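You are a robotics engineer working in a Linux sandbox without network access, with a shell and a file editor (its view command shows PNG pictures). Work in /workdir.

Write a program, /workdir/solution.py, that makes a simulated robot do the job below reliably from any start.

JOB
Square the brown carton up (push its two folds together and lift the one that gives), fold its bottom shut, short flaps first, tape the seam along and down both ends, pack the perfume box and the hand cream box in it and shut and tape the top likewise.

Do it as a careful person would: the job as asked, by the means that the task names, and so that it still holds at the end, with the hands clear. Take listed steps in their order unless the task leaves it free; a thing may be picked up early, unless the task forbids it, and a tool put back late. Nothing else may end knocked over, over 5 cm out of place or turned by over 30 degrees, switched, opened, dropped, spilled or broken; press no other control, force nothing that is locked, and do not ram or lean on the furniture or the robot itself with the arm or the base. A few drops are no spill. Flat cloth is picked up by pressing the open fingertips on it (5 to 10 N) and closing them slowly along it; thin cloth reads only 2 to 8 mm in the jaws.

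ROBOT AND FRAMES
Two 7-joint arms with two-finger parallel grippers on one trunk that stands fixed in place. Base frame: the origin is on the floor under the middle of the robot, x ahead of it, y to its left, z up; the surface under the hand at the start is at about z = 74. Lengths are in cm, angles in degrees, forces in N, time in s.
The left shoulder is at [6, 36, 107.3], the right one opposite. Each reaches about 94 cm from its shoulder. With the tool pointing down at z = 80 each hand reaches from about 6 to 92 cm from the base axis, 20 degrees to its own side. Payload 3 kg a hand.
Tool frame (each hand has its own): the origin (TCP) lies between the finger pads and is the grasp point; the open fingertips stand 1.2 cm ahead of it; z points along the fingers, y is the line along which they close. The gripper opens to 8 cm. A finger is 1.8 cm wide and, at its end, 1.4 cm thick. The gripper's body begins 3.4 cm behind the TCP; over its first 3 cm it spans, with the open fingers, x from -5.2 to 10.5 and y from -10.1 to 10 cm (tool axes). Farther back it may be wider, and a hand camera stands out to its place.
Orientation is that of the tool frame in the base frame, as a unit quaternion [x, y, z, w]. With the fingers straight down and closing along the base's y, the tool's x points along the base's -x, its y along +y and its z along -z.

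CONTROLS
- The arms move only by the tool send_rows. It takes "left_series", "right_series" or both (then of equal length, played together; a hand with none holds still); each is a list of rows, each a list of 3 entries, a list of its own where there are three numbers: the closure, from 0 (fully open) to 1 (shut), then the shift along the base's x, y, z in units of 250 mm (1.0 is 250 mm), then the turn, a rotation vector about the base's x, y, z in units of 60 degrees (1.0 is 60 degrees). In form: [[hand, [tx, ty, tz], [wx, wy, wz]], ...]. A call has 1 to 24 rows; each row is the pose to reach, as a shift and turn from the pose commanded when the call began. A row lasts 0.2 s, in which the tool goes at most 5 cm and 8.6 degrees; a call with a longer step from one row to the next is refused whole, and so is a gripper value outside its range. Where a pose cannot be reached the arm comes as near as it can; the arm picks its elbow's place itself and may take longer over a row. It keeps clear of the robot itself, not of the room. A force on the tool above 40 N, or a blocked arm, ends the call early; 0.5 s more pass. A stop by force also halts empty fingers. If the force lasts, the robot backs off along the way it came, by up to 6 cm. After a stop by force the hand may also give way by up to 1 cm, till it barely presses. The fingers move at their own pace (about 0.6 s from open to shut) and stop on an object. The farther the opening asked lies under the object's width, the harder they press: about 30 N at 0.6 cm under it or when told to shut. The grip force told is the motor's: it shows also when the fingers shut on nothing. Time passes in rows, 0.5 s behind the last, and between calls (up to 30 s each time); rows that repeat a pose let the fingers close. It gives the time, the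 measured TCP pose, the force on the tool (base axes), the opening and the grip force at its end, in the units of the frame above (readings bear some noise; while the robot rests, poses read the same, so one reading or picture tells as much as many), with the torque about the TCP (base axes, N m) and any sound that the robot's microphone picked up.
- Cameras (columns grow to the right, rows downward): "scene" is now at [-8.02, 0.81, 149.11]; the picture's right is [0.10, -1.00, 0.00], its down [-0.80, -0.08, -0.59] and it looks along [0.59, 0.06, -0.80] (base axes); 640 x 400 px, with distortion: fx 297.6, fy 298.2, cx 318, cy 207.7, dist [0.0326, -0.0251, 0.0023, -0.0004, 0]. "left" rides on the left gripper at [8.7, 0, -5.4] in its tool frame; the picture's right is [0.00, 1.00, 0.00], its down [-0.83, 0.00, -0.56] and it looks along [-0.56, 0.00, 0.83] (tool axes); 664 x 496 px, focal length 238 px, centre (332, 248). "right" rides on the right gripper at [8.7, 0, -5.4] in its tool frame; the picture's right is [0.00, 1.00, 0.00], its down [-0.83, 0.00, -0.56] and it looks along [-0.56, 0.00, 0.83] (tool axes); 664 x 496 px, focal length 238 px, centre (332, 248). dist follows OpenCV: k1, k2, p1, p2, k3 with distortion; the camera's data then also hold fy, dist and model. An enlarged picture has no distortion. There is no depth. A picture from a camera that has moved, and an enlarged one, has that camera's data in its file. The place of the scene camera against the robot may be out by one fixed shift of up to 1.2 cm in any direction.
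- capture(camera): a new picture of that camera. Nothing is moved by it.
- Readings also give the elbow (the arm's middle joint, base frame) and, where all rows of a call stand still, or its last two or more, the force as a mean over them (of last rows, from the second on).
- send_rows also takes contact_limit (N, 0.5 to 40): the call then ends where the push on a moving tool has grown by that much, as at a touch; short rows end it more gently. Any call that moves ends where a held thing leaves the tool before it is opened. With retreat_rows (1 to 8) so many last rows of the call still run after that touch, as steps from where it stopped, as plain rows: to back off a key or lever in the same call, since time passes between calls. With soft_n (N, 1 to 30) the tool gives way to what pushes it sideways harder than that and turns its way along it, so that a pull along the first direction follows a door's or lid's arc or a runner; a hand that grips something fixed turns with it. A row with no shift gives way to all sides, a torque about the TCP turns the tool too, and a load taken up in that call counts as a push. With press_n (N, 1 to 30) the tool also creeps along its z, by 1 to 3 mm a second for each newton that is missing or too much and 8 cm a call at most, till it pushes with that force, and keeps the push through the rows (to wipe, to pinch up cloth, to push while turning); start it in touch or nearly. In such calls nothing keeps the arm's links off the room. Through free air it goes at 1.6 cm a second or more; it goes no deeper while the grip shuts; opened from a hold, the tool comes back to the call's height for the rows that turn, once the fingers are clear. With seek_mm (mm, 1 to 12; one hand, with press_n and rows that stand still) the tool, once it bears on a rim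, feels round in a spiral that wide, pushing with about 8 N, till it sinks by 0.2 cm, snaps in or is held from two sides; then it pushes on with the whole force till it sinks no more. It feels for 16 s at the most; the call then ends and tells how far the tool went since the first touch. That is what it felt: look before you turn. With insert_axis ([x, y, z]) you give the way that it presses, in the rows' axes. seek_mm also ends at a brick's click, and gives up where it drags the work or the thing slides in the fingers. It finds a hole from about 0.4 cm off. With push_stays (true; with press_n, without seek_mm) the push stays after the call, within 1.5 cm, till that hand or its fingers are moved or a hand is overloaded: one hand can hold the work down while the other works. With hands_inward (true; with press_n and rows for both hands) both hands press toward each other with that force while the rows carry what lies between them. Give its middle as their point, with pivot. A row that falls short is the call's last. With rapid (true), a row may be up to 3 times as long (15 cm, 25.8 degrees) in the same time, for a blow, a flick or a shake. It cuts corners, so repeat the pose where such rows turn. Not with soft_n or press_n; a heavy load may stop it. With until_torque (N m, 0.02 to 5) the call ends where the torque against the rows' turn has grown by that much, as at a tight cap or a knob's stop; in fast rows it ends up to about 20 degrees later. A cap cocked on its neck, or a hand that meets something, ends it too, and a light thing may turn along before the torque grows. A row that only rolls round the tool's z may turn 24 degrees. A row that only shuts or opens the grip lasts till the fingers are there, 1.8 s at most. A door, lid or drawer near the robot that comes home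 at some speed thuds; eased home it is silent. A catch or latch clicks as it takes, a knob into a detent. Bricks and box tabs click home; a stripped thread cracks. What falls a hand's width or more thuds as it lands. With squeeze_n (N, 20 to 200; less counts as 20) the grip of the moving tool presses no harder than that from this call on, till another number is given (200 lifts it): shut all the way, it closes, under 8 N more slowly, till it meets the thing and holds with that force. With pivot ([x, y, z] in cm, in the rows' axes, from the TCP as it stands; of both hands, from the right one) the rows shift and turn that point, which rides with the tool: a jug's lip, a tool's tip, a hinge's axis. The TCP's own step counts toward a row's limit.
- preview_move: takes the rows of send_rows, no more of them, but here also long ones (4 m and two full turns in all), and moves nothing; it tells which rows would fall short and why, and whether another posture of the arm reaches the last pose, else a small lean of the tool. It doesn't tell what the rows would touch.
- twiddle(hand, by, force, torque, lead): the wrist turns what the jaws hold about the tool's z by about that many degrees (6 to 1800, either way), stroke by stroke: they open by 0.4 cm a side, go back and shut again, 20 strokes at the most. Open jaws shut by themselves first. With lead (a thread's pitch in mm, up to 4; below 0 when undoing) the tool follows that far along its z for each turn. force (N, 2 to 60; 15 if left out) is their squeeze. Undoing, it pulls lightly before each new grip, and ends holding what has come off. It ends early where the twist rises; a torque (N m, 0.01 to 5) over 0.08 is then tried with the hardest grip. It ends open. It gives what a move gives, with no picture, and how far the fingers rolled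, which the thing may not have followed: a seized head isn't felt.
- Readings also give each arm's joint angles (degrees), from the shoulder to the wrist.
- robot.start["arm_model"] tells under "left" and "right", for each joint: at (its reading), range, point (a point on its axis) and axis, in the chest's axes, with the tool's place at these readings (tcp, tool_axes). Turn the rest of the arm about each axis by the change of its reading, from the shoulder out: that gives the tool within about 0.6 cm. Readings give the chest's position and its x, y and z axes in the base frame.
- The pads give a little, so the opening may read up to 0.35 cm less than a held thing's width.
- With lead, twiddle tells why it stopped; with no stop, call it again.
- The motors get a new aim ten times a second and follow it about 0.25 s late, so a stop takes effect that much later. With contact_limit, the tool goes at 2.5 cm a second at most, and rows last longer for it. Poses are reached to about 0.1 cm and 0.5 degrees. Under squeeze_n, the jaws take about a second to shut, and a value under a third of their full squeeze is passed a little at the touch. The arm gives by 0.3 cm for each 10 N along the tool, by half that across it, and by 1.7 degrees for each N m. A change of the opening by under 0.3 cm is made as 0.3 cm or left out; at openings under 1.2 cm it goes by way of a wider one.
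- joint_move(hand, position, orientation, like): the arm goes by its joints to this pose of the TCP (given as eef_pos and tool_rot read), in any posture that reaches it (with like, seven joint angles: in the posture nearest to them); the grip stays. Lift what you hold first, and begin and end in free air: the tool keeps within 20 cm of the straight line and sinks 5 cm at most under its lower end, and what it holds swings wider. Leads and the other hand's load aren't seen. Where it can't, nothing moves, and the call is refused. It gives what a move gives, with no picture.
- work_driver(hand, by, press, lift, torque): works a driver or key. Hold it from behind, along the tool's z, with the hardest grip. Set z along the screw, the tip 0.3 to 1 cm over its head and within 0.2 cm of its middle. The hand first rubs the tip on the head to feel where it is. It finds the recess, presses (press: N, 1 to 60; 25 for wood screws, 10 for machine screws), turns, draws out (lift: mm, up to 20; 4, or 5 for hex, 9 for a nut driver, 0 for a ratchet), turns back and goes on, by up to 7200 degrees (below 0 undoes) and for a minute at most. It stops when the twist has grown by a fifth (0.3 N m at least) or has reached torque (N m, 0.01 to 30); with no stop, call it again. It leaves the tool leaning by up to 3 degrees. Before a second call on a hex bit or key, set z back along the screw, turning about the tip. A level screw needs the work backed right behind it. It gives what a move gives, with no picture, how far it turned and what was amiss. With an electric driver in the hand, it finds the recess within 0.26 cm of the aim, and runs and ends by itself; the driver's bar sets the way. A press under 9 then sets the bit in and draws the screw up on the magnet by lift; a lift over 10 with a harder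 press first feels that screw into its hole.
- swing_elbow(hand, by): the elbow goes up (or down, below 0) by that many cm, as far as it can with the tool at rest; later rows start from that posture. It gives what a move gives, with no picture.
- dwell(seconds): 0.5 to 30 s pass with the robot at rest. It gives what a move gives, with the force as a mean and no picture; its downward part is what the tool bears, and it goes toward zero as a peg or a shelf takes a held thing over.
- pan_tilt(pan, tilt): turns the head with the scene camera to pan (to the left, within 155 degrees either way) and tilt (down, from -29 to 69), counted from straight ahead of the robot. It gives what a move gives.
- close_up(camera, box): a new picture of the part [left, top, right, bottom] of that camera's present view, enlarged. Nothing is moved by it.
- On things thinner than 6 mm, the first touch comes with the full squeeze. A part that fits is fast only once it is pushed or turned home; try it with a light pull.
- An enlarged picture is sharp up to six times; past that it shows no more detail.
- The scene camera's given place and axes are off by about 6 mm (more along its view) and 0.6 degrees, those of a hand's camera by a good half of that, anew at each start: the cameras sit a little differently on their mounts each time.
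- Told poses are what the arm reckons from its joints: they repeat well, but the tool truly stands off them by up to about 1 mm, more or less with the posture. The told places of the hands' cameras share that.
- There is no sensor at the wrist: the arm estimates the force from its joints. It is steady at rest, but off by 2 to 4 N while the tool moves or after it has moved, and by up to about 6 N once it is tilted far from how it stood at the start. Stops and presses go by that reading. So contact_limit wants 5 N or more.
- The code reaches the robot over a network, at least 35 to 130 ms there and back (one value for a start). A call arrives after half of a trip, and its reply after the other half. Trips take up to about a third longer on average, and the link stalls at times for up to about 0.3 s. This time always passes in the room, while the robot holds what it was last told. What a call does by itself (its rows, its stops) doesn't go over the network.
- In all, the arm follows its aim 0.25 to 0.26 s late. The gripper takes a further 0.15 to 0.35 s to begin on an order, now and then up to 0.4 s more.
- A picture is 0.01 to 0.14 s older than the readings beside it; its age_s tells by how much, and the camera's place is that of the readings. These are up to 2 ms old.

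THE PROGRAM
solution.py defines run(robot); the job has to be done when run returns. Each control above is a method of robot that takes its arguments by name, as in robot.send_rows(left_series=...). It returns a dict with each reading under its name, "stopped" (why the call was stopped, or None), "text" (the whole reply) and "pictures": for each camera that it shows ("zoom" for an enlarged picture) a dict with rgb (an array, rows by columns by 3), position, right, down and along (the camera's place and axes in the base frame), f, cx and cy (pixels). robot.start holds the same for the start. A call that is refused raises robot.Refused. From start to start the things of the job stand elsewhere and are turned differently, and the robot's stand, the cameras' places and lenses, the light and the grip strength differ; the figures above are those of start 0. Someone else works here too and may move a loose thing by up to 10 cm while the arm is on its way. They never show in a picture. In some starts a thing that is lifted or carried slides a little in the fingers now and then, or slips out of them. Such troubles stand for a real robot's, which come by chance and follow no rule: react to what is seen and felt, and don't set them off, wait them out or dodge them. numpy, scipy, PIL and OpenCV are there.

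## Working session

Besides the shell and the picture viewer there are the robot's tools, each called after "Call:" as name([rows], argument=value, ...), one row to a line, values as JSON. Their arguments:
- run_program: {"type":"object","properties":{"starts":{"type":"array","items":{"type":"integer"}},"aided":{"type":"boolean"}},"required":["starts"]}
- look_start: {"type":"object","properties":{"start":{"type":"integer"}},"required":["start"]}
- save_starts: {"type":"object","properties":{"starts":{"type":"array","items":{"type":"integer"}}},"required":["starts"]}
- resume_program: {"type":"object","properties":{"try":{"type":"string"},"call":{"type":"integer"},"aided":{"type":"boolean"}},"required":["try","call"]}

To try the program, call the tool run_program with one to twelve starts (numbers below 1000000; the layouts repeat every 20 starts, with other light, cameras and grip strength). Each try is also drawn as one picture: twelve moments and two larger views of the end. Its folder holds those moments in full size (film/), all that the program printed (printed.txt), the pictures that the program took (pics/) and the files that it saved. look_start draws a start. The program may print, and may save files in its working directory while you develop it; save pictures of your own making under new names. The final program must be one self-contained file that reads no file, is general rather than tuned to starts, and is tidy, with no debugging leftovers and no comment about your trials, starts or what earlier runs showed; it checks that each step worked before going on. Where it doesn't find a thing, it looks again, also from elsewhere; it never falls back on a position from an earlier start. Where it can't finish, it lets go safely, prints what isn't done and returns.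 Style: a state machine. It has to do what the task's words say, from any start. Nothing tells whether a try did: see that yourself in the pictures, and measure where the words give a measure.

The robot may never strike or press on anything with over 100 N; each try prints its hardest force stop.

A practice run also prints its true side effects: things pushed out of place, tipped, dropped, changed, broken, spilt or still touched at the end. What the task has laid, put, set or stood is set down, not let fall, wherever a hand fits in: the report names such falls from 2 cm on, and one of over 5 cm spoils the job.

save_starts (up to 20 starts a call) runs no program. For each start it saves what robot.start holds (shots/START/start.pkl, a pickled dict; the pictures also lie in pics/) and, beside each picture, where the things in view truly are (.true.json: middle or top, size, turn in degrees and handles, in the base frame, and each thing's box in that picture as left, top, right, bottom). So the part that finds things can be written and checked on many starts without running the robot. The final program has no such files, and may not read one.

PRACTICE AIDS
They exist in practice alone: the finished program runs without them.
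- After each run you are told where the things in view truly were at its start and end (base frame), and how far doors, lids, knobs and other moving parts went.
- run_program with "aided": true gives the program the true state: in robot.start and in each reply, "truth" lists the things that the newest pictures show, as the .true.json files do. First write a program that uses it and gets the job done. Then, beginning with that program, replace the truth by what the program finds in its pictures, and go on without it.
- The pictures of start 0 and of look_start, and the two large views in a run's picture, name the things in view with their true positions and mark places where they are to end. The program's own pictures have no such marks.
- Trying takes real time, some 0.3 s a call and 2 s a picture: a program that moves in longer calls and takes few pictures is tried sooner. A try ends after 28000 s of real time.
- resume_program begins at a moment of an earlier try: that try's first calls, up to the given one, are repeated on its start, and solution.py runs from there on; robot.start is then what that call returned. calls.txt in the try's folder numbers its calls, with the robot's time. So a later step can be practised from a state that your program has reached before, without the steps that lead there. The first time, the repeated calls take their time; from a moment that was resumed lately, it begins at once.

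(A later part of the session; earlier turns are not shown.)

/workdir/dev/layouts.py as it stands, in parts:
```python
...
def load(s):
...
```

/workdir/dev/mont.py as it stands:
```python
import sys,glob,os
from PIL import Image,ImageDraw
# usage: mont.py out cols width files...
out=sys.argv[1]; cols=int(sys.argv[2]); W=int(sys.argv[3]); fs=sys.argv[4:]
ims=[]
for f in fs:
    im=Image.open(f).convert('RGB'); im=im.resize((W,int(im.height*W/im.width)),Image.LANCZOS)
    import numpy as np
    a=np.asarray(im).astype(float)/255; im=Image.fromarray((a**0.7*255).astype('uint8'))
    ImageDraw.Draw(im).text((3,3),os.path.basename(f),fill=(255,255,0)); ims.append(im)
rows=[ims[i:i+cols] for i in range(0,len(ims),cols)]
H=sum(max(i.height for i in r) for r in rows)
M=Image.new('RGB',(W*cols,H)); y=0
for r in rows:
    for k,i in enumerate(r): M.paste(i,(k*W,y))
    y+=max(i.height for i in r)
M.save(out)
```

```bash
cd /workdir; cat dev/lib0.py; cat dev/steps.py; cat dev/last.sh
```

```text
import math, json
import numpy as np
import cv2
from PIL import Image
from scipy.spatial.transform import Rotation as Rot, Slerp

def unit(v):
    v=np.asarray(v,float); return v/np.linalg.norm(v)
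def frame(z,y):
    z=unit(z); y=np.asarray(y,float); y=unit(y-z*(y@z)); return np.column_stack([np.cross(y,z),y,z])
def rot(axis,deg): return Rot.from_rotvec(unit(axis)*math.radians(deg)).as_matrix()
DOWN=frame([0,0,-1],[0,1,0])
class Bot:
    def __init__(s,robot):
        s.r=robot; s.last=robot.start; s.cmd={}; s.grip={}
        for h in('left','right'):
            s.sync(h); s.grip[h]=max(0,1-s.last[h+'_grip_width']/8)
    def pose(s,h): return np.array(s.last[h+'_eef_pos'],float), Rot.from_quat(s.last[h+'_tool_rot']).as_matrix()
    def sync(s,h): s.cmd[h]=s.pose(h)
    def go(s,h,p=None,R=None,g=None,step=4.5,ang=8.0,hold=0,**kw):
        p0,R0=s.cmd[h]
        p=p0 if p is None else np.array(p,float); R=R0 if R is None else R
        if g is not None: s.grip[h]=g
        w=Rot.from_matrix(R@R0.T).as_rotvec()
        n=max(1,math.ceil(np.linalg.norm(p-p0)/step),math.ceil(np.degrees(np.linalg.norm(w))/ang))
        P=[(p0+(p-p0)*i/n,Rot.from_rotvec(w*i/n).as_matrix()@R0) for i in range(1,n+1)]
        P+=[P[-1]]*hold
        for k in range(0,len(P),24):
            a,A=s.cmd[h]
            rows=[[s.grip[h],list((q-a)/25),list(np.degrees(Rot.from_matrix(Q@A.T).as_rotvec())/60)] for q,Q in P[k:k+24]]
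            s.last=s.r.send_rows(**{h+'_series':rows},**kw)
            s.cmd[h]=P[k:k+24][-1]
            if s.last['stopped']:
                print('STOP',s.last['stopped']); s.sync(h); break
        return s.last
CAM_P=np.array([8.7,0,-5.4]); CAM_A=unit([-0.562,0,0.827])
def proj(c,P):
    d=np.asarray(P,float)-c['position']; z=d@c['along']; x=d@c['right']/z; y=d@c['down']/z
    if 'dist' in c:
        k1,k2,p1,p2,k3=c['dist']; r=x*x+y*y; k=1+k1*r+k2*r*r+k3*r**3
        x,y=x*k+2*p1*x*y+p2*(r+2*x*x),y*k+p1*(r+2*y*y)+2*p2*x*y
    return np.stack([c['cx']+c['f']*x,c['cy']+c.get('fy',c['f'])*y],-1)
def camdict(b,cam):
    if cam=='scene': return b.scene
    p,R=b.pose(cam)
    return dict(position=p+R@CAM_P,right=R[:,1],down=R@np.array([-0.827,0,-0.562]),along=R@CAM_A,f=238.4,cx=332,cy=248)
def zoom(b,cam,P,half):
    if not hasattr(b,'scene'): b.scene=b.r.start['pictures'].get('scene') or b.r.capture(camera='scene')['pictures']['scene']
    c=camdict(b,cam); q=proj(c,P); w=half*c['f']/((np.array(P)-c['position'])@c['along'])
    W,H=(640,400) if cam=='scene' else (664,496)
    box=[int(max(0,q[0]-w)),int(max(0,q[1]-w*.75)),int(min(W,q[0]+w)),int(min(H,q[1]+w*.75))]
    try:
        r=b.r.close_up(camera=cam,box=box)
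    except Exception as e:
        print('zoom refused',box,e); return
    b.truth={t['name']:t for t in r.get('truth',[])}
    return r
def look_from(b,h,C,T,yhint=(0,1,0)):
    a=unit(np.array(T,float)-C); F=frame(a,yhint); R=F@frame(CAM_A,[0,1,0]).T
    return b.go(h,np.array(C)-R@CAM_P,R)
def truth(r): return {t['name']:t for t in r.get('truth',[])}
def st(b,tag,*hs):
    r=b.last
    for h in hs: print(tag,h[0],'t=%.1f'%r['time'],'p',r[h+'_eef_pos'],'F',r[h+'_wrist_force'],'T',r[h+'_ft_torque'],'w',r[h+'_grip_width'],r[h+'_gripper_force'],r.get('sound',''))
def yawv(a): a=math.radians(a); return np.array([math.cos(a),math.sin(a),0]),np.array([-math.sin(a),math.cos(a),0])
Z=np.array([0,0,1.])
def play(b,paths,**kw):
    """paths: {hand:[(p,R) or (p,R,g)]} waypoints of equal count; interpolated jointly"""
    step=kw.pop('step',4.5); ang=kw.pop('ang',8.0); hold=kw.pop('hold',0)
    hs=list(paths); cur={h:(*b.cmd[h],b.grip[h]) for h in hs}; rows={h:[] for h in hs}
    for i in range(len(paths[hs[0]])):
        n=1; seg={}
        for h in hs:
            w=paths[h][i]; p0,R0,g0=cur[h]
            p=p0 if w[0] is None else np.array(w[0],float); R=R0 if w[1] is None else w[1]; g=w[2] if len(w)>2 else g0
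            rv=Rot.from_matrix(R@R0.T).as_rotvec(); seg[h]=(p0,R0,p-p0,rv,g); cur[h]=(p,R,g)
            n=max(n,math.ceil(np.linalg.norm(p-p0)/step-1e-6),math.ceil(np.degrees(np.linalg.norm(rv))/ang-1e-6))
        for h in hs:
            p0,R0,d,rv,g=seg[h]
            rows[h]+=[(p0+d*k/n,Rot.from_rotvec(rv*k/n).as_matrix()@R0,g) for k in range(1,n+1)]
    for h in hs: rows[h]+=[rows[h][-1]]*hold
    for k in range(0,len(rows[hs[0]]),24):
        args={}
        for h in hs:
            a,A=b.cmd[h]
            args[h+'_series']=[[float(g),list((q-a)/25),list(np.degrees(Rot.from_matrix(Q@A.T).as_rotvec())/60)] for q,Q,g in rows[h][k:k+24]]
        b.last=b.r.send_rows(**args,**kw)
        for h in hs:
            q,Q,g=rows[h][k:k+24][-1]; b.cmd[h]=(q,Q); b.grip[h]=g
            p,R=b.pose(h); e=np.linalg.norm(p-q); ea=np.degrees(Rot.from_matrix(R@Q.T).magnitude())
            if not b.last['stopped'] and (e>1.5 or ea>4): print('SHORT',h,round(e,1),round(ea,1),b.last[h+'_joint angles'],[l for l in b.last['text'].split('\n') if ':' not in l[:22]]); raise SystemExit
        if b.last['stopped']:
            if 'as much as was asked' not in b.last['stopped']: print('STOP',b.last['stopped']); raise SystemExit
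            for h in hs: b.sync(h)
            break
    return b.last
def _go(s,h,p=None,R=None,g=None,**kw): return play(s,{h:[(p,R) if g is None else (p,R,g)]},**kw)
Bot.go=_go
def angles(b,tag=''):
    T=b.truth; o=[]
    for n,t in T.items():
        if 'now' in t: o.append(''.join(w[0] for w in n.split()[2:]).replace('bb','Kb').replace('bt','Kt').replace('bw','Kw')+'=%.0f'%t['now'])
    print('ANG',tag,'t=%.0f'%b.last['time'],' '.join(sorted(o)),'| in',{k:v for k,v in T.get('brown carton inside',{}).items() if k in('top','yaw')},{k:v for k,v in T.get('brown carton',{}).items() if k in('centre','yaw','tilt')})
def shot(b,P,half=25,tag='',cam='scene'):
    zoom(b,cam,P,half); angles(b,tag)
def angles(b,tag=''):
    T=b.truth; o=[]
    for n,t in T.items():
        if 'now' in t and (abs(t['now'])>0.9 or ALL): o.append(''.join(w[0] if w!='back' else 'K' for w in n.split()[2:])+'=%.0f'%t['now'])
    c=T.get('brown carton',{})
    print('ANG',tag,' '.join(sorted(o)),'|',c.get('centre'),c.get('yaw'),c.get('tilt'))
ALL=False
def st(b,tag,*hs):
    r=b.last
    print(tag,*[f"{h[0]} {r[h+'_eef_pos']} F{r.get(h+'_mean force',r[h+'_wrist_force'])} w{r[h+'_grip_width']}" for h in hs],[l for l in r['text'].split('\n') if 'sound' in l or 'hear' in l] or '')
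_play=play
def play(b,paths,**kw):
    n=len(next(iter(paths.values())))
    for h in getattr(b,'keep',()):
        if h not in paths: paths={**paths,h:[(None,None)]*n}
    return _play(b,paths,**kw)
X=np.array([1.,0,0]); Y=np.array([0,1.,0])
def preview(b,paths):
    args={}
    for h,ws in paths.items():
        a,A=b.cmd[h]
        args[h+'_series']=[[float(w[2] if len(w)>2 else b.grip[h]),list((np.array(w[0])-a)/25),list(np.degrees(Rot.from_matrix(w[1]@A.T).as_rotvec())/60)] for w in ws]
    return b.r.preview_move(**args)['text']
def J(b): print('  J',[round(x) for x in b.last['left_joint angles']],[round(x) for x in b.last['right_joint angles']])
def cartpose(b):
    T=b.truth; P=lambda n:np.array(T['brown carton '+n]['centre'])
    try: l,r=P('left wall'),P('right wall')
    except KeyError: print('no walls'); return
    print('  carton c',((l+r)/2).round(2),'axis %.1f'%math.degrees(math.atan2(*(r-l)[1::-1])))
def yaw_carton(b,c0,a0,c1,a1,top,h='right'):
    """c: centre on table, a: yaw of e; pinch the long flap on side w=Z x e"""
    def P(c,a,dz,g):
        e,w=yawv(a); return (np.array([*c,top-1.8+dz])+w*7.68,frame(-Z,-w),g)
    play(b,{h:[P(c0,a0,6,0.4),P(c0,a0,0,0.4)]})
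    play(b,{h:[P(c0,a0,0,1)]},hold=4); st(b,'pinched',h)
    play(b,{h:[P(c0,a0,2.5,1)]},hold=1); shot(b,[*c0,86],28,'lifted'); cartpose(b)
    c0=np.array(c0);c1=np.array(c1)
    play(b,{h:[P(c0+(c1-c0)*f,a0+(a1-a0)*f,2.5,1) for f in np.linspace(0,1,14)]+[P(c1,a1,1.2,1),P(c1,a1,0,1)]},hold=2); st(b,'set',h)
    play(b,{h:[P(c1,a1,0,0.4)]},hold=3); play(b,{h:[P(c1,a1,8,0.4)]}); shot(b,[*c1,86],28,'moved'); cartpose(b)
def short_hand(c,a,zs,s,th,r=None,off=0,tilt=15):
    e,w=yawv(a); C=np.array([*c,zs])
    if r is None: r=np.interp(th,[0,70,135],[5.5,4.5,3.6])
    o=s*e; R=rot(np.cross(Z,o),tilt)@frame(-Z,-e); t=math.radians(th)
    d=-o*math.sin(t)+Z*math.cos(t); n=o*math.cos(t)+Z*math.sin(t)
    E=[R@np.array([0,s*y,1.1]) for y in(4.0,5.4)]; m=(E[0]+E[1])/2; sup=min(x@n for x in E)
    return (C+o*11.18+d*(r-m@d)+n*(0.18+off-sup),R,0)
def short_flaps(b,c,a,zs,hold=8,end=135,up=True):
    C=np.array([*c,zs])
    def go(ws,**kw): return play(b,{'left':[short_hand(c,a,zs,-1,*x) for x in ws],'right':[short_hand(c,a,zs,1,*x) for x in ws]},**kw)
    go([(0,11,2),(0,5.5,2)]); J(b)
    go([(t,) for t in np.arange(0,end+1,5)],hold=2); st(b,end,'left','right'); shot(b,C,28,'over')
    if hold: b.last=b.r.dwell(seconds=hold)
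    go([(t,) for t in np.arange(end,55,-10)]+[(60,4.5,1)]); 
    if up: play(b,{h:[(b.cmd[h][0]+Z*9,None)] for h in('left','right')})
    shot(b,C,28,'short done'); cartpose(b)
def long_hand(c,a,zl,s,th,r,off=0,along=0,tilt=25):
    e,w=yawv(a); o=s*w; R=rot(np.cross(Z,o),tilt)@frame(-Z,np.cross(-Z,o)); t=math.radians(th)
    d=-o*math.sin(t)+Z*math.cos(t); n=o*math.cos(t)+Z*math.sin(t)
    E=[R@np.array([x,0,1.1]) for x in(-0.85,0.85)]; m=(E[0]+E[1])/2; sup=min(x@n for x in E)
    return (np.array([*c,zl])+e*along+o*7.68+d*(r-m@d)+n*(0.18+off-sup),R,0)
def vert(cam): return rot(Z,cam-180)@DOWN
def long_flaps(b,c0,a0,c,a,zl):
    e,w=yawv(a0); c0=np.array(c0); c=np.array(c)
    def go(ws,**kw): return play(b,{'left':[long_hand(x[0],x[1],zl,-1,*x[2:]) for x in ws],'right':[long_hand(x[0],x[1],zl,1,*x[2:]) for x in ws]},**kw)
    rr=lambda t:np.interp(t,[0,90],[5.5,4.4]); C=np.array([*c0,zl])
    play(b,{'left':[(C-e*12-w*8+Z*12,vert(a0-90),0)],'right':[(C+e*12+w*8+Z*12,vert(a0),0)]})
    go([(c0,a0,0,12,3),(c0,a0,0,5.5,2),(c0,a0,0,5.5,0),(c0,a0,12,5.3,0)]); J(b)
    go([(c0+(c-c0)*f,a0+(a-a0)*f,12,5.3,0) for f in np.linspace(0,1,13)],hold=1); st(b,'yawed','left','right'); shot(b,[*c,zl],20,'yawed'); cartpose(b)
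    go([(c,a,t,rr(t),-0.5*t/90) for t in np.arange(18,91,6)],hold=8); st(b,'shut','left','right'); shot(b,[*c,zl],20,'shut'); cartpose(b); J(b)
    go([(c,a,t,rr(t),0.2) for t in (80,65,50,35)]+[(c,a,30,7,3)])
def tips(g):
    o=4*(1-g); return [np.array([x,s*y,1.1]) for x in(-.85,.85) for s in(-1,1) for y in(o,o+1.4)]
def holder(c,a,z,along,cam,lean,g):
    """left hand with a finger on each long flap, lowest edge at z; leans toward the travel end"""
    e,w=yawv(a); R=vert(a+cam); ax=R[:,1]*np.sign(R[:,1]@w); R=rot(ax,lean)@R
    p=np.array([*c,0])+e*along-R[:,2]*1.1; p[2]=z-min((R@x)[2] for x in tips(g))
    return (p,R,g)
ROL=np.array([14.15,-5.05,0]); GP=np.array([-6,-1.6,0]); GR=frame(-Z,Y)
def gunR(t,a):
    c,s=math.cos(math.radians(a)),math.sin(math.radians(a)); gx=c*t-s*Z; gy=-s*t-c*Z; return np.column_stack([gx,gy,np.cross(gx,gy)])
def gun_at(c,a,along,z,ang,across=0):
    t,w=yawv(a); G=gunR(t,ang); return (np.array([*c,z])+t*along+w*across+G@(GP-ROL),G@GR)
def fetch_gun(b,gc,gyaw,c,a,top):
    t,w=yawv(a); G=rot(Z,gyaw); p=np.array([*gc,76.9])+G@GP; R=G@GR; C=np.array([*c,top])
    play(b,{'right':[(C+w*20+t*4+Z*10,vert(a+40),0.3),(p+Z*14,R,0.3),(p+Z*3,R,0.3),(p,R,0.3)],'left':[(C-w*22+t*5+Z*13,vert(a-50),0)]*4}); play(b,{'right':[(p,R,1)]},hold=5); st(b,'gun','right')
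    q,Q=gun_at(c,a,-17,top+2,98)
    play(b,{'right':[(p+Z*15,R),(C+w*30+Z*20,rot(Z,-30)@R),(q+w*12,Q),(q,Q),gun_at(c,a,-15.5,top-4.5,98)]}); J(b); st(b,'ready','right')
def hold_flaps(b,c,a,top,along=7,cam=-25,lean=12):
    H=lambda z:holder(c,a,z,along,cam,lean,0)
    play(b,{'left':[H(top+8),H(top+4.5)]}); play(b,{'left':[H(top-0.3)]},step=0.6,hold=2); st(b,'holding','left'); shot(b,[*c,top],20,'holding'); cartpose(b); J(b)
def gst(b,tag):
    r=b.last; t,w=yawv(b.a); F=np.array(r.get('right_mean force',r['right_wrist_force']))-b.F0; L=np.array(r.get('left_mean force',r['left_wrist_force']))
    p,R=b.pose('right'); G=R@GR.T; q=p-G@(GP-ROL)-np.array([*b.c,0])
    print(tag,'roller %.2f %.2f %.2f'%(q@t,q@w,q[2]),'F t%.1f w%.1f z%.1f'%(F@t,F@w,F[2]),'L t%.1f w%.1f z%.1f'%(L@t,L@w,L[2]),'w',r['right_grip_width'],[l for l in r['text'].split('\n') if 'sound' in l or 'hear' in l] or '')
def return_gun(b,gc,gyaw,c,a,top):
    t,w=yawv(a); G=rot(Z,gyaw); p=np.array([*gc,76.9])+G@GP; R=G@GR; C=np.array([*c,top])
    q,Q=gun_at(c,a,15,top+4,100)
    play(b,{'right':[(q,Q),(q+w*14-t*6,Q),(p+Z*24+X*3,R),(p+Z*3,R)]}); J(b); play(b,{'right':[(p-Z*0.05,R)]},step=0.5,hold=2); st(b,'gun down','right')
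    play(b,{'right':[(p,R,0.3)]},hold=3); play(b,{'right':[(p+Z*14,R,0.3)]})
#!/bin/bash
# last.sh cols width [from] [count]: montage of the newest run's own pictures
d=$(ls -d /workdir/runs/* | sort -t/ -k4,4n | tail -1); [ -n "$RUN" ] && d=$(ls -d /workdir/runs/${RUN}_*)
fs=$(ls $d/pics/*.png | grep -v '/000_' | tail -n +${3:-1} | head -n ${4:-100})
python3 /workdir/dev/mont.py /workdir/dev/a.png $1 $2 $fs; echo $d; echo $fs | wc -w
```

```bash
cd /workdir; ls runs | tail -5; ls runs/040_start3/pics | tail; tail -5 runs/040_start3/calls.txt; dev/last.sh 2 620
```

```text
036_start3
037_start3
038_start3
039_start3
040_start3
177_scene.json
177_scene.png
178_zoom.json
178_zoom.png
180_zoom.json
180_zoom.png
182_right.json
182_right.png
139 280.8 s close_up
140 285.0 s send_rows
141 285.1 s close_up
142 289.4 s send_rows
143 289.5 s capture
/workdir/runs/040_start3
4
```

View /workdir/dev/a.png

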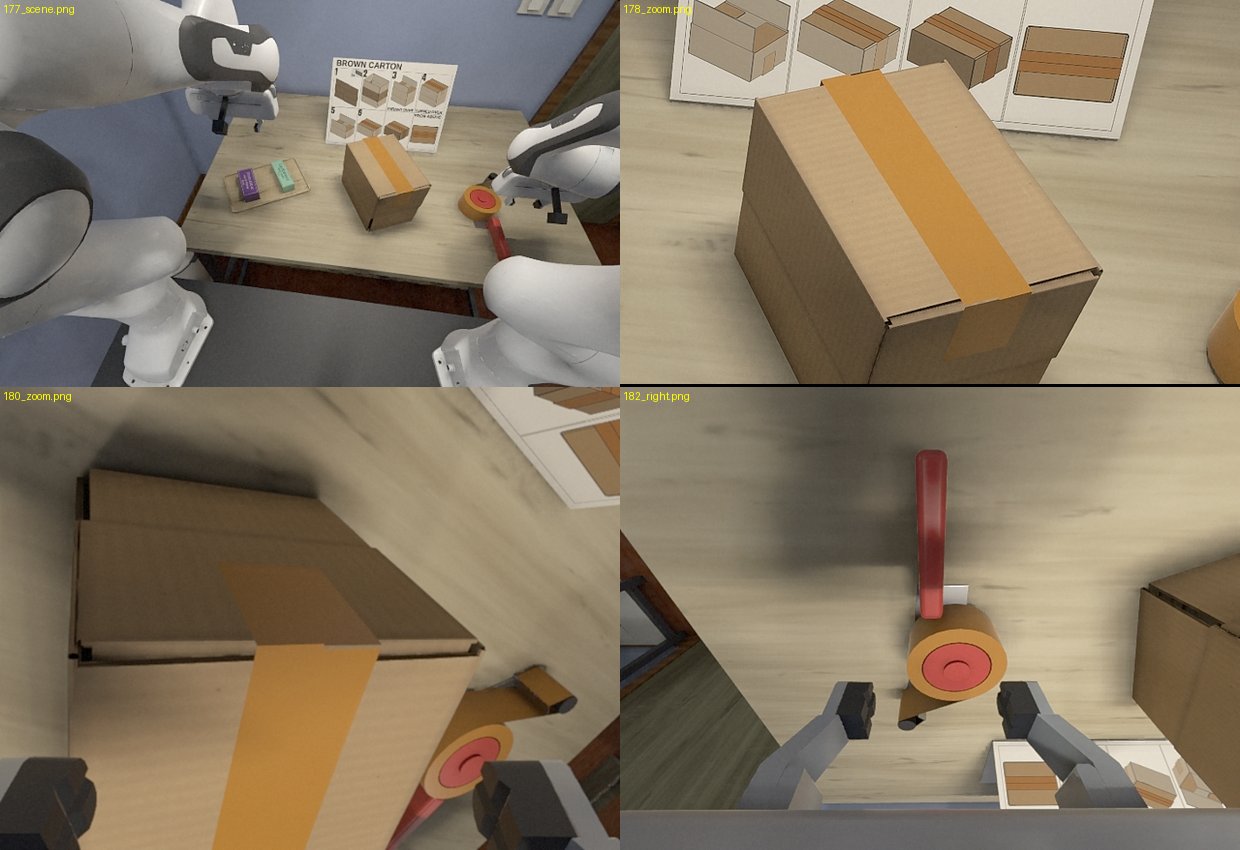

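```bash
cd /workdir; for r in 019 025 036 038 040; do echo "=== $r"; sed -n '/^def run/,$p' runs/${r}_start3/solution.py; done
```

```text
=== 019
def run(robot):
    b=Bot(robot); T=truth(robot.start); t=T['brown carton inside']; u,v=yawv(t['yaw'])
    o=np.array(T['brown carton left wall']['pivot'])-15*u; o[2]=74
    C=lambda x,y,z: o+u*x+v*y+Z*z
    E=np.array([-0.85,0,1.1])
    def L(x,z,a=6): R=rot(v,-a)@frame(-Z,np.cross(-Z,-u)); return (C(x,0,z)-R@E,R,1)
    def Rr(x,z,a=6): R=rot(v,a)@frame(-Z,np.cross(-Z,u)); return (C(x,0,z)-R@E,R,1)
    zl,zr=0.35,0.9
    play(b,{'left':[L(-1.5,10),L(-1.5,zl)],'right':[Rr(38.5,10),Rr(38.5,zr)]})
    play(b,{'left':[L(0.7,zl)],'right':[Rr(37-0.7,zr)]},step=0.3,hold=3)
    cs=lambda a:(15*math.cos(math.radians(a)),15*math.sin(math.radians(a)))
    As=[3,4,6,8,10,13,16,20,25,30,35,40]
    d=lambda a:np.interp(a,[2,8,20,35],[0.7,0.6,0.15,0.0])
    play(b,{'left':[L(d(a),zl) for a in As],'right':[Rr(22+cs(a)[0]-d(a),0.37+cs(a)[1]) for a in As]},hold=1); st(b,40,'left','right')
    As=np.linspace(42,84,22); S=lambda a:np.interp(a,[42,46,72],[0.3,1,11]); zz=lambda a:np.interp(a,[40,44,84],[zl,1.1,1.1]); ti=lambda a:np.interp(a,[50,62,84],[6,12,28])
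    play(b,{'left':[L(S(a),zz(a),ti(a)) for a in As],'right':[Rr(22+S(a)+cs(a)[0],0.37+cs(a)[1]) for a in As]},hold=2); st(b,84,'left','right'); shot(b,C(18,0,5),28,84)
    b.go('right',b.cmd['right'][0]-Z*0.35,hold=2) if 0 else None
    b.keep=['left']; b.go('right',b.cmd['right'][0]-Z*0.35,hold=2); st(b,'press','left','right'); b.keep=['right']
    b.go('left',b.cmd['left'][0]-u*2+Z*3,step=1); b.go('left',b.cmd['left'][0]-u*12+Z*14,L(0,0,0)[1],hold=2); st(b,'alone','left','right'); shot(b,C(18,0,5),28,'alone'); b.keep=[]
    p0=b.pose('right')[0]; a0=86
    arc=lambda a:(p0+u*(cs(a)[0]-cs(a0)[0])+Z*(cs(a)[1]-cs(a0)[1]),None)
    b.sync('right')
    play(b,{'right':[arc(a) for a in np.linspace(86,130,22)]},hold=2,press_n=14); b.sync('right'); st(b,130,'right'); shot(b,C(18,0,5),28,130)
    for k in range(3):
        b.last=robot.dwell(seconds=5); st(b,'held','right'); shot(b,C(18,0,5),28,'held t=%.0f'%b.last['time'])
    p0=b.pose('right')[0]; a0=132
    play(b,{'right':[(arc(a)[0]+Z*(132-a)*0.04,None) for a in np.linspace(130,90,15)]},hold=1); st(b,90,'right')
    b.go('right',b.cmd['right'][0]+Z*6); shot(b,C(18,0,5),28,'free t=%.0f'%b.last['time'])
    for k in range(2): b.last=robot.dwell(seconds=20); shot(b,C(18,0,5),28,'later')
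=== 025
def run(robot):
    b=Bot(robot); u,v=yawv(-90); c0=np.array([45.2,-20.5,74+7.86]); c1=np.array([47,-15,74+12.35])
    E=np.array([0.85,0,1.1]); be=math.radians(83); rad=unit(-v*0.5+Z*0.866); g=0.625
    def hand(s,out,phi,c):
        e=s*u; z=-rad*math.cos(be)-e*math.sin(be); x=-e*math.cos(be)+rad*math.sin(be)
        R=np.column_stack([x,np.cross(z,x),z]); p=e*(11.45+out)-v*1.2+Z*3.4-R@E; Q=rot(u,-phi)
        return (c+Q@p,Q@R,g)
    both=lambda out,phi,c,dz=0:{'left':hand(-1,out,phi,c+Z*dz),'right':hand(1,out,phi,c+Z*dz)}
    def go(ws,**kw): return play(b,{h:[w[h] for w in ws] for h in('left','right')},**kw)
    J=lambda:print(b.last['left_joint angles'],b.last['right_joint angles'])
    go([both(4,0,c0,10),both(2,0,c0)]); go([both(-0.3,0,c0)],step=0.5,hold=3); st(b,'pinch','left','right'); J(); shot(b,c0,35,'pinch')
    H=lambda f:7.86*math.cos(math.radians(f))+12.35*math.sin(math.radians(f))
    cc=lambda f,dz:np.array([*(c0+(c1-c0)*f/90)[:2],74+H(f)+dz])
    go([both(-0.3,f,cc(f,1.2)) for f in np.linspace(0,90,19)],step=1.5,hold=2); st(b,'turned','left','right'); J(); shot(b,c0,35,'turned')
    go([both(-0.3,90,cc(90,0))],step=0.4,hold=2); st(b,'down','left','right')
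    go([both(2,90,cc(90,0))],step=0.5); go([both(6,90,cc(90,14))]); 
    play(b,{'left':[([47,12,110],DOWN,0)],'right':[([47,-42,110],DOWN,0)]}); J(); shot(b,c1,28,'free')
    for n,t in b.truth.items():
        if 'brown' in n: print(n[13:],t.get('centre'),t.get('pivot'),t.get('axis'))
=== 036
def run(robot):
    b=Bot(robot); c=(50.95,-14.05); a=205.1; top=91.4; e,w=yawv(a); b.c=c; b.a=a; b.grip['right']=1
    b.go('left',b.cmd['left'][0]+Z*6)
    H=lambda z:holder(c,a,z,7.5,-25,12,0)
    play(b,{'left':[H(top+6),H(top+4.5)]}); play(b,{'left':[H(top-0.6)]},step=0.6,hold=2); b.keep=['left']
    G=lambda *x:gun_at(c,a,*x)
    play(b,{'right':[G(-14,top-5,98)]},hold=3); b.F0=np.array(b.last['right_mean force']); gst(b,'free')
    for s in(-12.6,-12.2,-11.8): play(b,{'right':[G(s,top-5,98)]},step=0.4,hold=3); gst(b,s)
    zoom(b,'right',np.array([*c,top-3])-e*12,9)
    for z in(-3.5,-2,-0.5): play(b,{'right':[G(-11.8,top+z,98)]},step=0.5,hold=2); gst(b,z)
    zoom(b,'right',np.array([*c,top-3])-e*12,9)
    for s,z in((-11.6,0.5),(-11,0.9),(-9,1.0),(-7,1.0),(-5,1.0)): play(b,{'right':[G(s,top+z,98)]},step=0.5,hold=2); gst(b,(s,z))
    zoom(b,'right',np.array([*c,top-2])-e*10,10); zoom(b,'left',np.array([*c,top])-e*7,10); angles(b); cartpose(b); print(list(b.truth))
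=== 038
def run(robot):
    b=Bot(robot); c=(50.95,-14.05); a=205.1; top=91.4; e,w=yawv(a); b.c=c; b.a=a; b.grip['right']=1; C=np.array([*c,top])
    G=lambda *x:gun_at(c,a,*x); b.F0=np.zeros(3)
    b.cmd['right']=b.pose('right'); b.keep=['right']
    play(b,{'right':[G(-5,top+1.0,98)]},hold=1)
    b.go('left',b.cmd['left'][0]+Z*5); b.go('left',b.cmd['left'][0]-w*22+Z*3)
    b.keep=[]
    play(b,{'right':[G(0,top+1,108),G(5,top+0.95,120),G(9,top+0.9,130)]},step=1,hold=2); gst(b,9)
    b.keep=['right']; H=lambda z:holder(c,a,z,-6,-25,0,0)
    play(b,{'left':[(H(top+6)[0]-w*15,H(0)[1]),H(top+6),H(top+1)]}); zoom(b,'left',C-e*6,14); play(b,{'left':[H(top-0.25)]},step=0.5,hold=2); b.keep=['left']; gst(b,'backed'); J(b)
    for s,z,ang in((11.0,0.95,136),(11.9,0.9,139),(12.6,0.2,140),(12.7,-0.8,140),(12.15,-1.2,140),(12.15,-3,140),(12.15,-5,140)): play(b,{'right':[G(s,top+z,ang)]},step=0.5,hold=2); gst(b,(s,z,ang))
    J(b); shot(b,C+e*11,14,'end')
    for s,ang in((12.15,135),(12.2,130),(12.45,125),(12.7,120),(12.95,115),(13.2,110)):
        play(b,{'right':[G(s,top-5,ang)]},step=0.5,hold=2); gst(b,(s,ang))
    shot(b,C+e*11,14,'cut')
    play(b,{'right':[G(16,top-5,110)]},step=0.5,hold=2); gst(b,'off'); shot(b,C+e*11,14,'off'); J(b)
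=== 040
def run(robot):
    b=Bot(robot); c=(51.1,-14.1); a=205.1; top=91.4; e,w=yawv(a); b.grip['right']=1; C=np.array([*c,top])
    b.go('left',[45,25,105],DOWN)
    return_gun(b,(47.6,-47),0,c,a,top)
    shot(b,C,18,'taped'); print(list(b.truth))
    look_from(b,'left',C-e*20-w*8+Z*12,C-e*11-Z*3,w); zoom(b,'left',C-e*11-Z*2,12)
    b.go('left',[45,25,105],DOWN)
    robot.capture(camera='right')
```

```bash
cd /workdir
ls runs/003_*/pics runs/004_*/pics | head -40; cat shots/3/pics/*scene*.true.json | python3 -c "
import json,sys
d=json.load(sys.stdin)
for t in (d if isinstance(d,list) else d.get('things',d)): print(t)
" | cut -c1-260; cat dev/layouts.py
```

```text
runs/003_start0/pics:
000_left.json
000_left.png
000_right.json
000_right.png
000_scene.json
000_scene.png
002_zoom.json
002_zoom.png
003_zoom.json
003_zoom.png
004_zoom.json
004_zoom.png
006_right.json
006_right.png
009_right.json
009_right.png
010_zoom.json
010_zoom.png
012_right.json
012_right.png
013_zoom.json
013_zoom.png
016_right.json
016_right.png

runs/004_start3/pics:
000_left.json
000_left.png
000_right.json
000_right.png
000_scene.json
000_scene.png
002_right.json
002_right.png
003_zoom.json
003_zoom.png
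005_zoom.json
005_zoom.png
008_zoom.json
{'name': 'brown carton', 'centre': [45.5, -8.5, 74.2], 'size': [22.0, 9.6, 0.4], 'yaw': -90.0, 'tilt': 0, 'foot_top_z': [74.0, 74.3]}
{'name': 'perfume box', 'centre': [49.5, 28.8, 76.4], 'size': [11.5, 5.0, 3.8], 'yaw': -154.0, 'tilt': 0, 'foot_top_z': [74.5, 78.3], 'box': [245, 174, 268, 209]}
{'name': 'brown carton inside', 'top': [41.2, -8.5, 81.8], 'size': [20.8, 13.8], 'yaw': -90.0}
{'name': 'hand cream box', 'centre': [55.3, 18.2, 76.2], 'size': [12.5, 4.2, 3.4], 'yaw': -149.0, 'tilt': 0, 'foot_top_z': [74.5, 77.9], 'box': [279, 164, 304, 200]}
{'name': 'brown carton back top flap', 'centre': [54.1, -23.5, 75.1], 'handles': [[57.1, -23.5, 75.1]], 'moves': 'turns', 'axis': [0.0, 1.0, 0.0], 'pivot': [50.3, -23.5, 75.1], 'now': 0.0, 'shut_open': [90.0, 0.0], 'box': [384, 187, 453, 212]}
{'name': 'wooden tray', 'centre': [52.4, 23.5, 74.6], 'size': [27.0, 17.0, 1.2], 'yaw': -61.0, 'tilt': 0, 'foot_top_z': [74.0, 75.2], 'box': [230, 162, 321, 221]}
{'name': 'brown carton back wall', 'centre': [45.5, -23.5, 75.1], 'moves': 'turns', 'axis': [-1.0, 0.0, 0.0], 'pivot': [45.5, -34.5, 74.9], 'now': 178.0, 'shut_open': [90.0, 0.0], 'box': [382, 204, 459, 239]}
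{'name': 'brown carton front top flap', 'centre': [54.1, -8.5, 74.2], 'handles': [[57.1, -8.5, 74.2]], 'moves': 'turns', 'axis': [0.0, -1.0, 0.0], 'pivot': [50.3, -8.5, 74.2], 'now': 0.0, 'shut_open': [90.0, 0.0], 'box': [382, 189, 384, 204]}
{'name': 'brown carton left top flap', 'centre': [53.7, -5.0, 74.8], 'handles': [[56.7, -5.0, 74.8]], 'moves': 'turns', 'axis': [0.0, 1.0, -0.03], 'pivot': [49.9, -5.0, 74.8], 'now': 0.0, 'shut_open': [90.0, 0.0], 'box': [337, 184, 382, 205]}
{'name': 'brown carton left wall', 'centre': [45.5, -5.0, 74.8], 'moves': 'turns', 'axis': [-1.0, 0.0, 0.0], 'pivot': [45.5, -12.5, 74.9], 'now': 2.0, 'shut_open': [90.0, 0.0], 'box': [334, 202, 383, 229]}
{'name': 'carton leaflet', 'centre': [85.5, -16.0, 87.3], 'size': [42.0, 19.3, 26.5], 'yaw': -90.0, 'tilt': 0, 'foot_top_z': [74.0, 100.5], 'box': [336, 59, 459, 159]}
{'name': 'brown carton back bottom flap', 'centre': [36.8, -23.5, 75.1], 'handles': [[33.8, -27.1, 75.1]], 'moves': 'turns', 'axis': [0.0, -1.0, 0.0], 'pivot': [40.6, -23.5, 75.1], 'now': 0.0, 'shut_open': [90.0, 0.0], 'box': [384, 230, 462, 262]}
{'name': 'brown carton front bottom flap', 'centre': [36.8, -8.5, 74.2], 'handles': [[33.8, -4.9, 74.2]], 'moves': 'turns', 'axis': [0.0, 1.0, 0.0], 'pivot': [40.6, -8.5, 74.2], 'now': 0.0, 'shut_open': [90.0, 0.0], 'box': [332, 231, 406, 257]}
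{'name': 'brown carton left bottom flap', 'centre': [37.2, -5.0, 74.8], 'handles': [[34.2, -7.4, 74.9]], 'moves': 'turns', 'axis': [0.0, -1.0, 0.03], 'pivot': [41.0, -5.0, 74.8], 'now': 0.0, 'shut_open': [90.0, 0.0], 'box': [332, 224, 382, 251]}
{'name': 'red tape gun', 'centre': [47.6, -47.0, 76.9], 'size': [30.7, 12.5, 5.8], 'yaw': 0.0, 'tilt': 0, 'foot_top_z': [74.0, 79.8], 'handles': [[38.2, -48.7, 76.9]], 'box': [473, 178, 528, 270]}
import json,numpy as np,cv2,math
edge={0:31,1:50.5,2:39,3:27,4:40,5:30,6:30,7:40,8:31,9:35,10:39,11:40,12:40,13:30,14:31,15:26,16:36,17:30,18:26,19:31}
def load(s):
    T={}
    for c in('scene','left','right'):
        for t in json.load(open(f'/workdir/shots/{s}/pics/000_{c}.true.json'))['things']: T.setdefault(t['name'],t)
    if 'brown carton' not in T:
        t=T.get('brown carton inside')
        if t is not None:
            yaw=t['yaw']; u,v=yv(yaw); c=np.array(t['top'][:2])+4.3*v
        else:
            print(s,list(T)); yaw=0; c=np.array([0,0])
        T['brown carton']=dict(centre=[c[0],c[1],74.2],yaw=yaw)
    return T
def yv(a): a=math.radians(a); return np.array([math.cos(a),math.sin(a)]),np.array([-math.sin(a),math.cos(a)])
if __name__=='__main__':
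  S=3; tiles=[]
  for s in range(20):
    T=load(s); im=np.full((95*S,125*S,3),255,np.uint8)
    px=lambda p:(int((45-p[1])*S),int((112-p[0])*S))
    def poly(P,c): cv2.fillPoly(im,[np.array([px(p) for p in P])],c)
    def box(c,yaw,a,b,col): u,v=yv(yaw); c=np.array(c[:2]); poly([c+u*i*a/2+v*j*b/2 for i,j in((1,1),(1,-1),(-1,-1),(-1,1))],col)
    poly([(edge[s],42),(edge[s],-80),(112,-80),(112,42)],(235,230,210))
    for n,col in(('carton leaflet',(150,150,150)),('wooden tray',(200,170,110)),('perfume box',(90,30,140)),('hand cream box',(90,200,150))):
        if n in T: t=T[n]; box(t['centre'],t['yaw'],t['size'][0],t['size'][1],col)
    t=T['brown carton']; u,v=yv(t['yaw']); box(np.array(t['centre'][:2])+u*7.5,t['yaw'],37,24.8,(170,120,70)); cv2.circle(im,px(np.array(t['centre'][:2])-11*u),4,(0,0,0),-1)
    g=T.get('red tape gun',dict(yaw=0,centre=[0,0])); u,v=yv(g['yaw']); c=np.array(g['centre'][:2])
    cv2.circle(im,px(c+3.6*u+0.8*v),int(5.45*S),(230,140,20),-1); box(c-8.9*u-1.6*v,g['yaw'],12.8,2.3,(220,0,0)); cv2.line(im,px(c+8*u-2*v),px(c+14.15*u-5.05*v),(0,0,0),6)
    for x in range(20,111,10):
        for y in range(-80,41,10): cv2.circle(im,px((x,y)),2 if y==0 or x==50 else 1,(0,0,255),-1)
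    cv2.putText(im,str(s),(5,25),0,0.9,(0,0,0),2); tiles.append(cv2.copyMakeBorder(im,1,1,1,1,0))
  cv2.imwrite('/workdir/dev/a.png',np.vstack([np.hstack(tiles[i:i+5]) for i in range(0,20,5)])[...,::-1])
```

```bash
cd /workdir; python3 dev/mont.py dev/b.png 1 1100 runs/003_start0/pics/002_zoom.png; python3 dev/layouts.py
```

```text
(no output)
```

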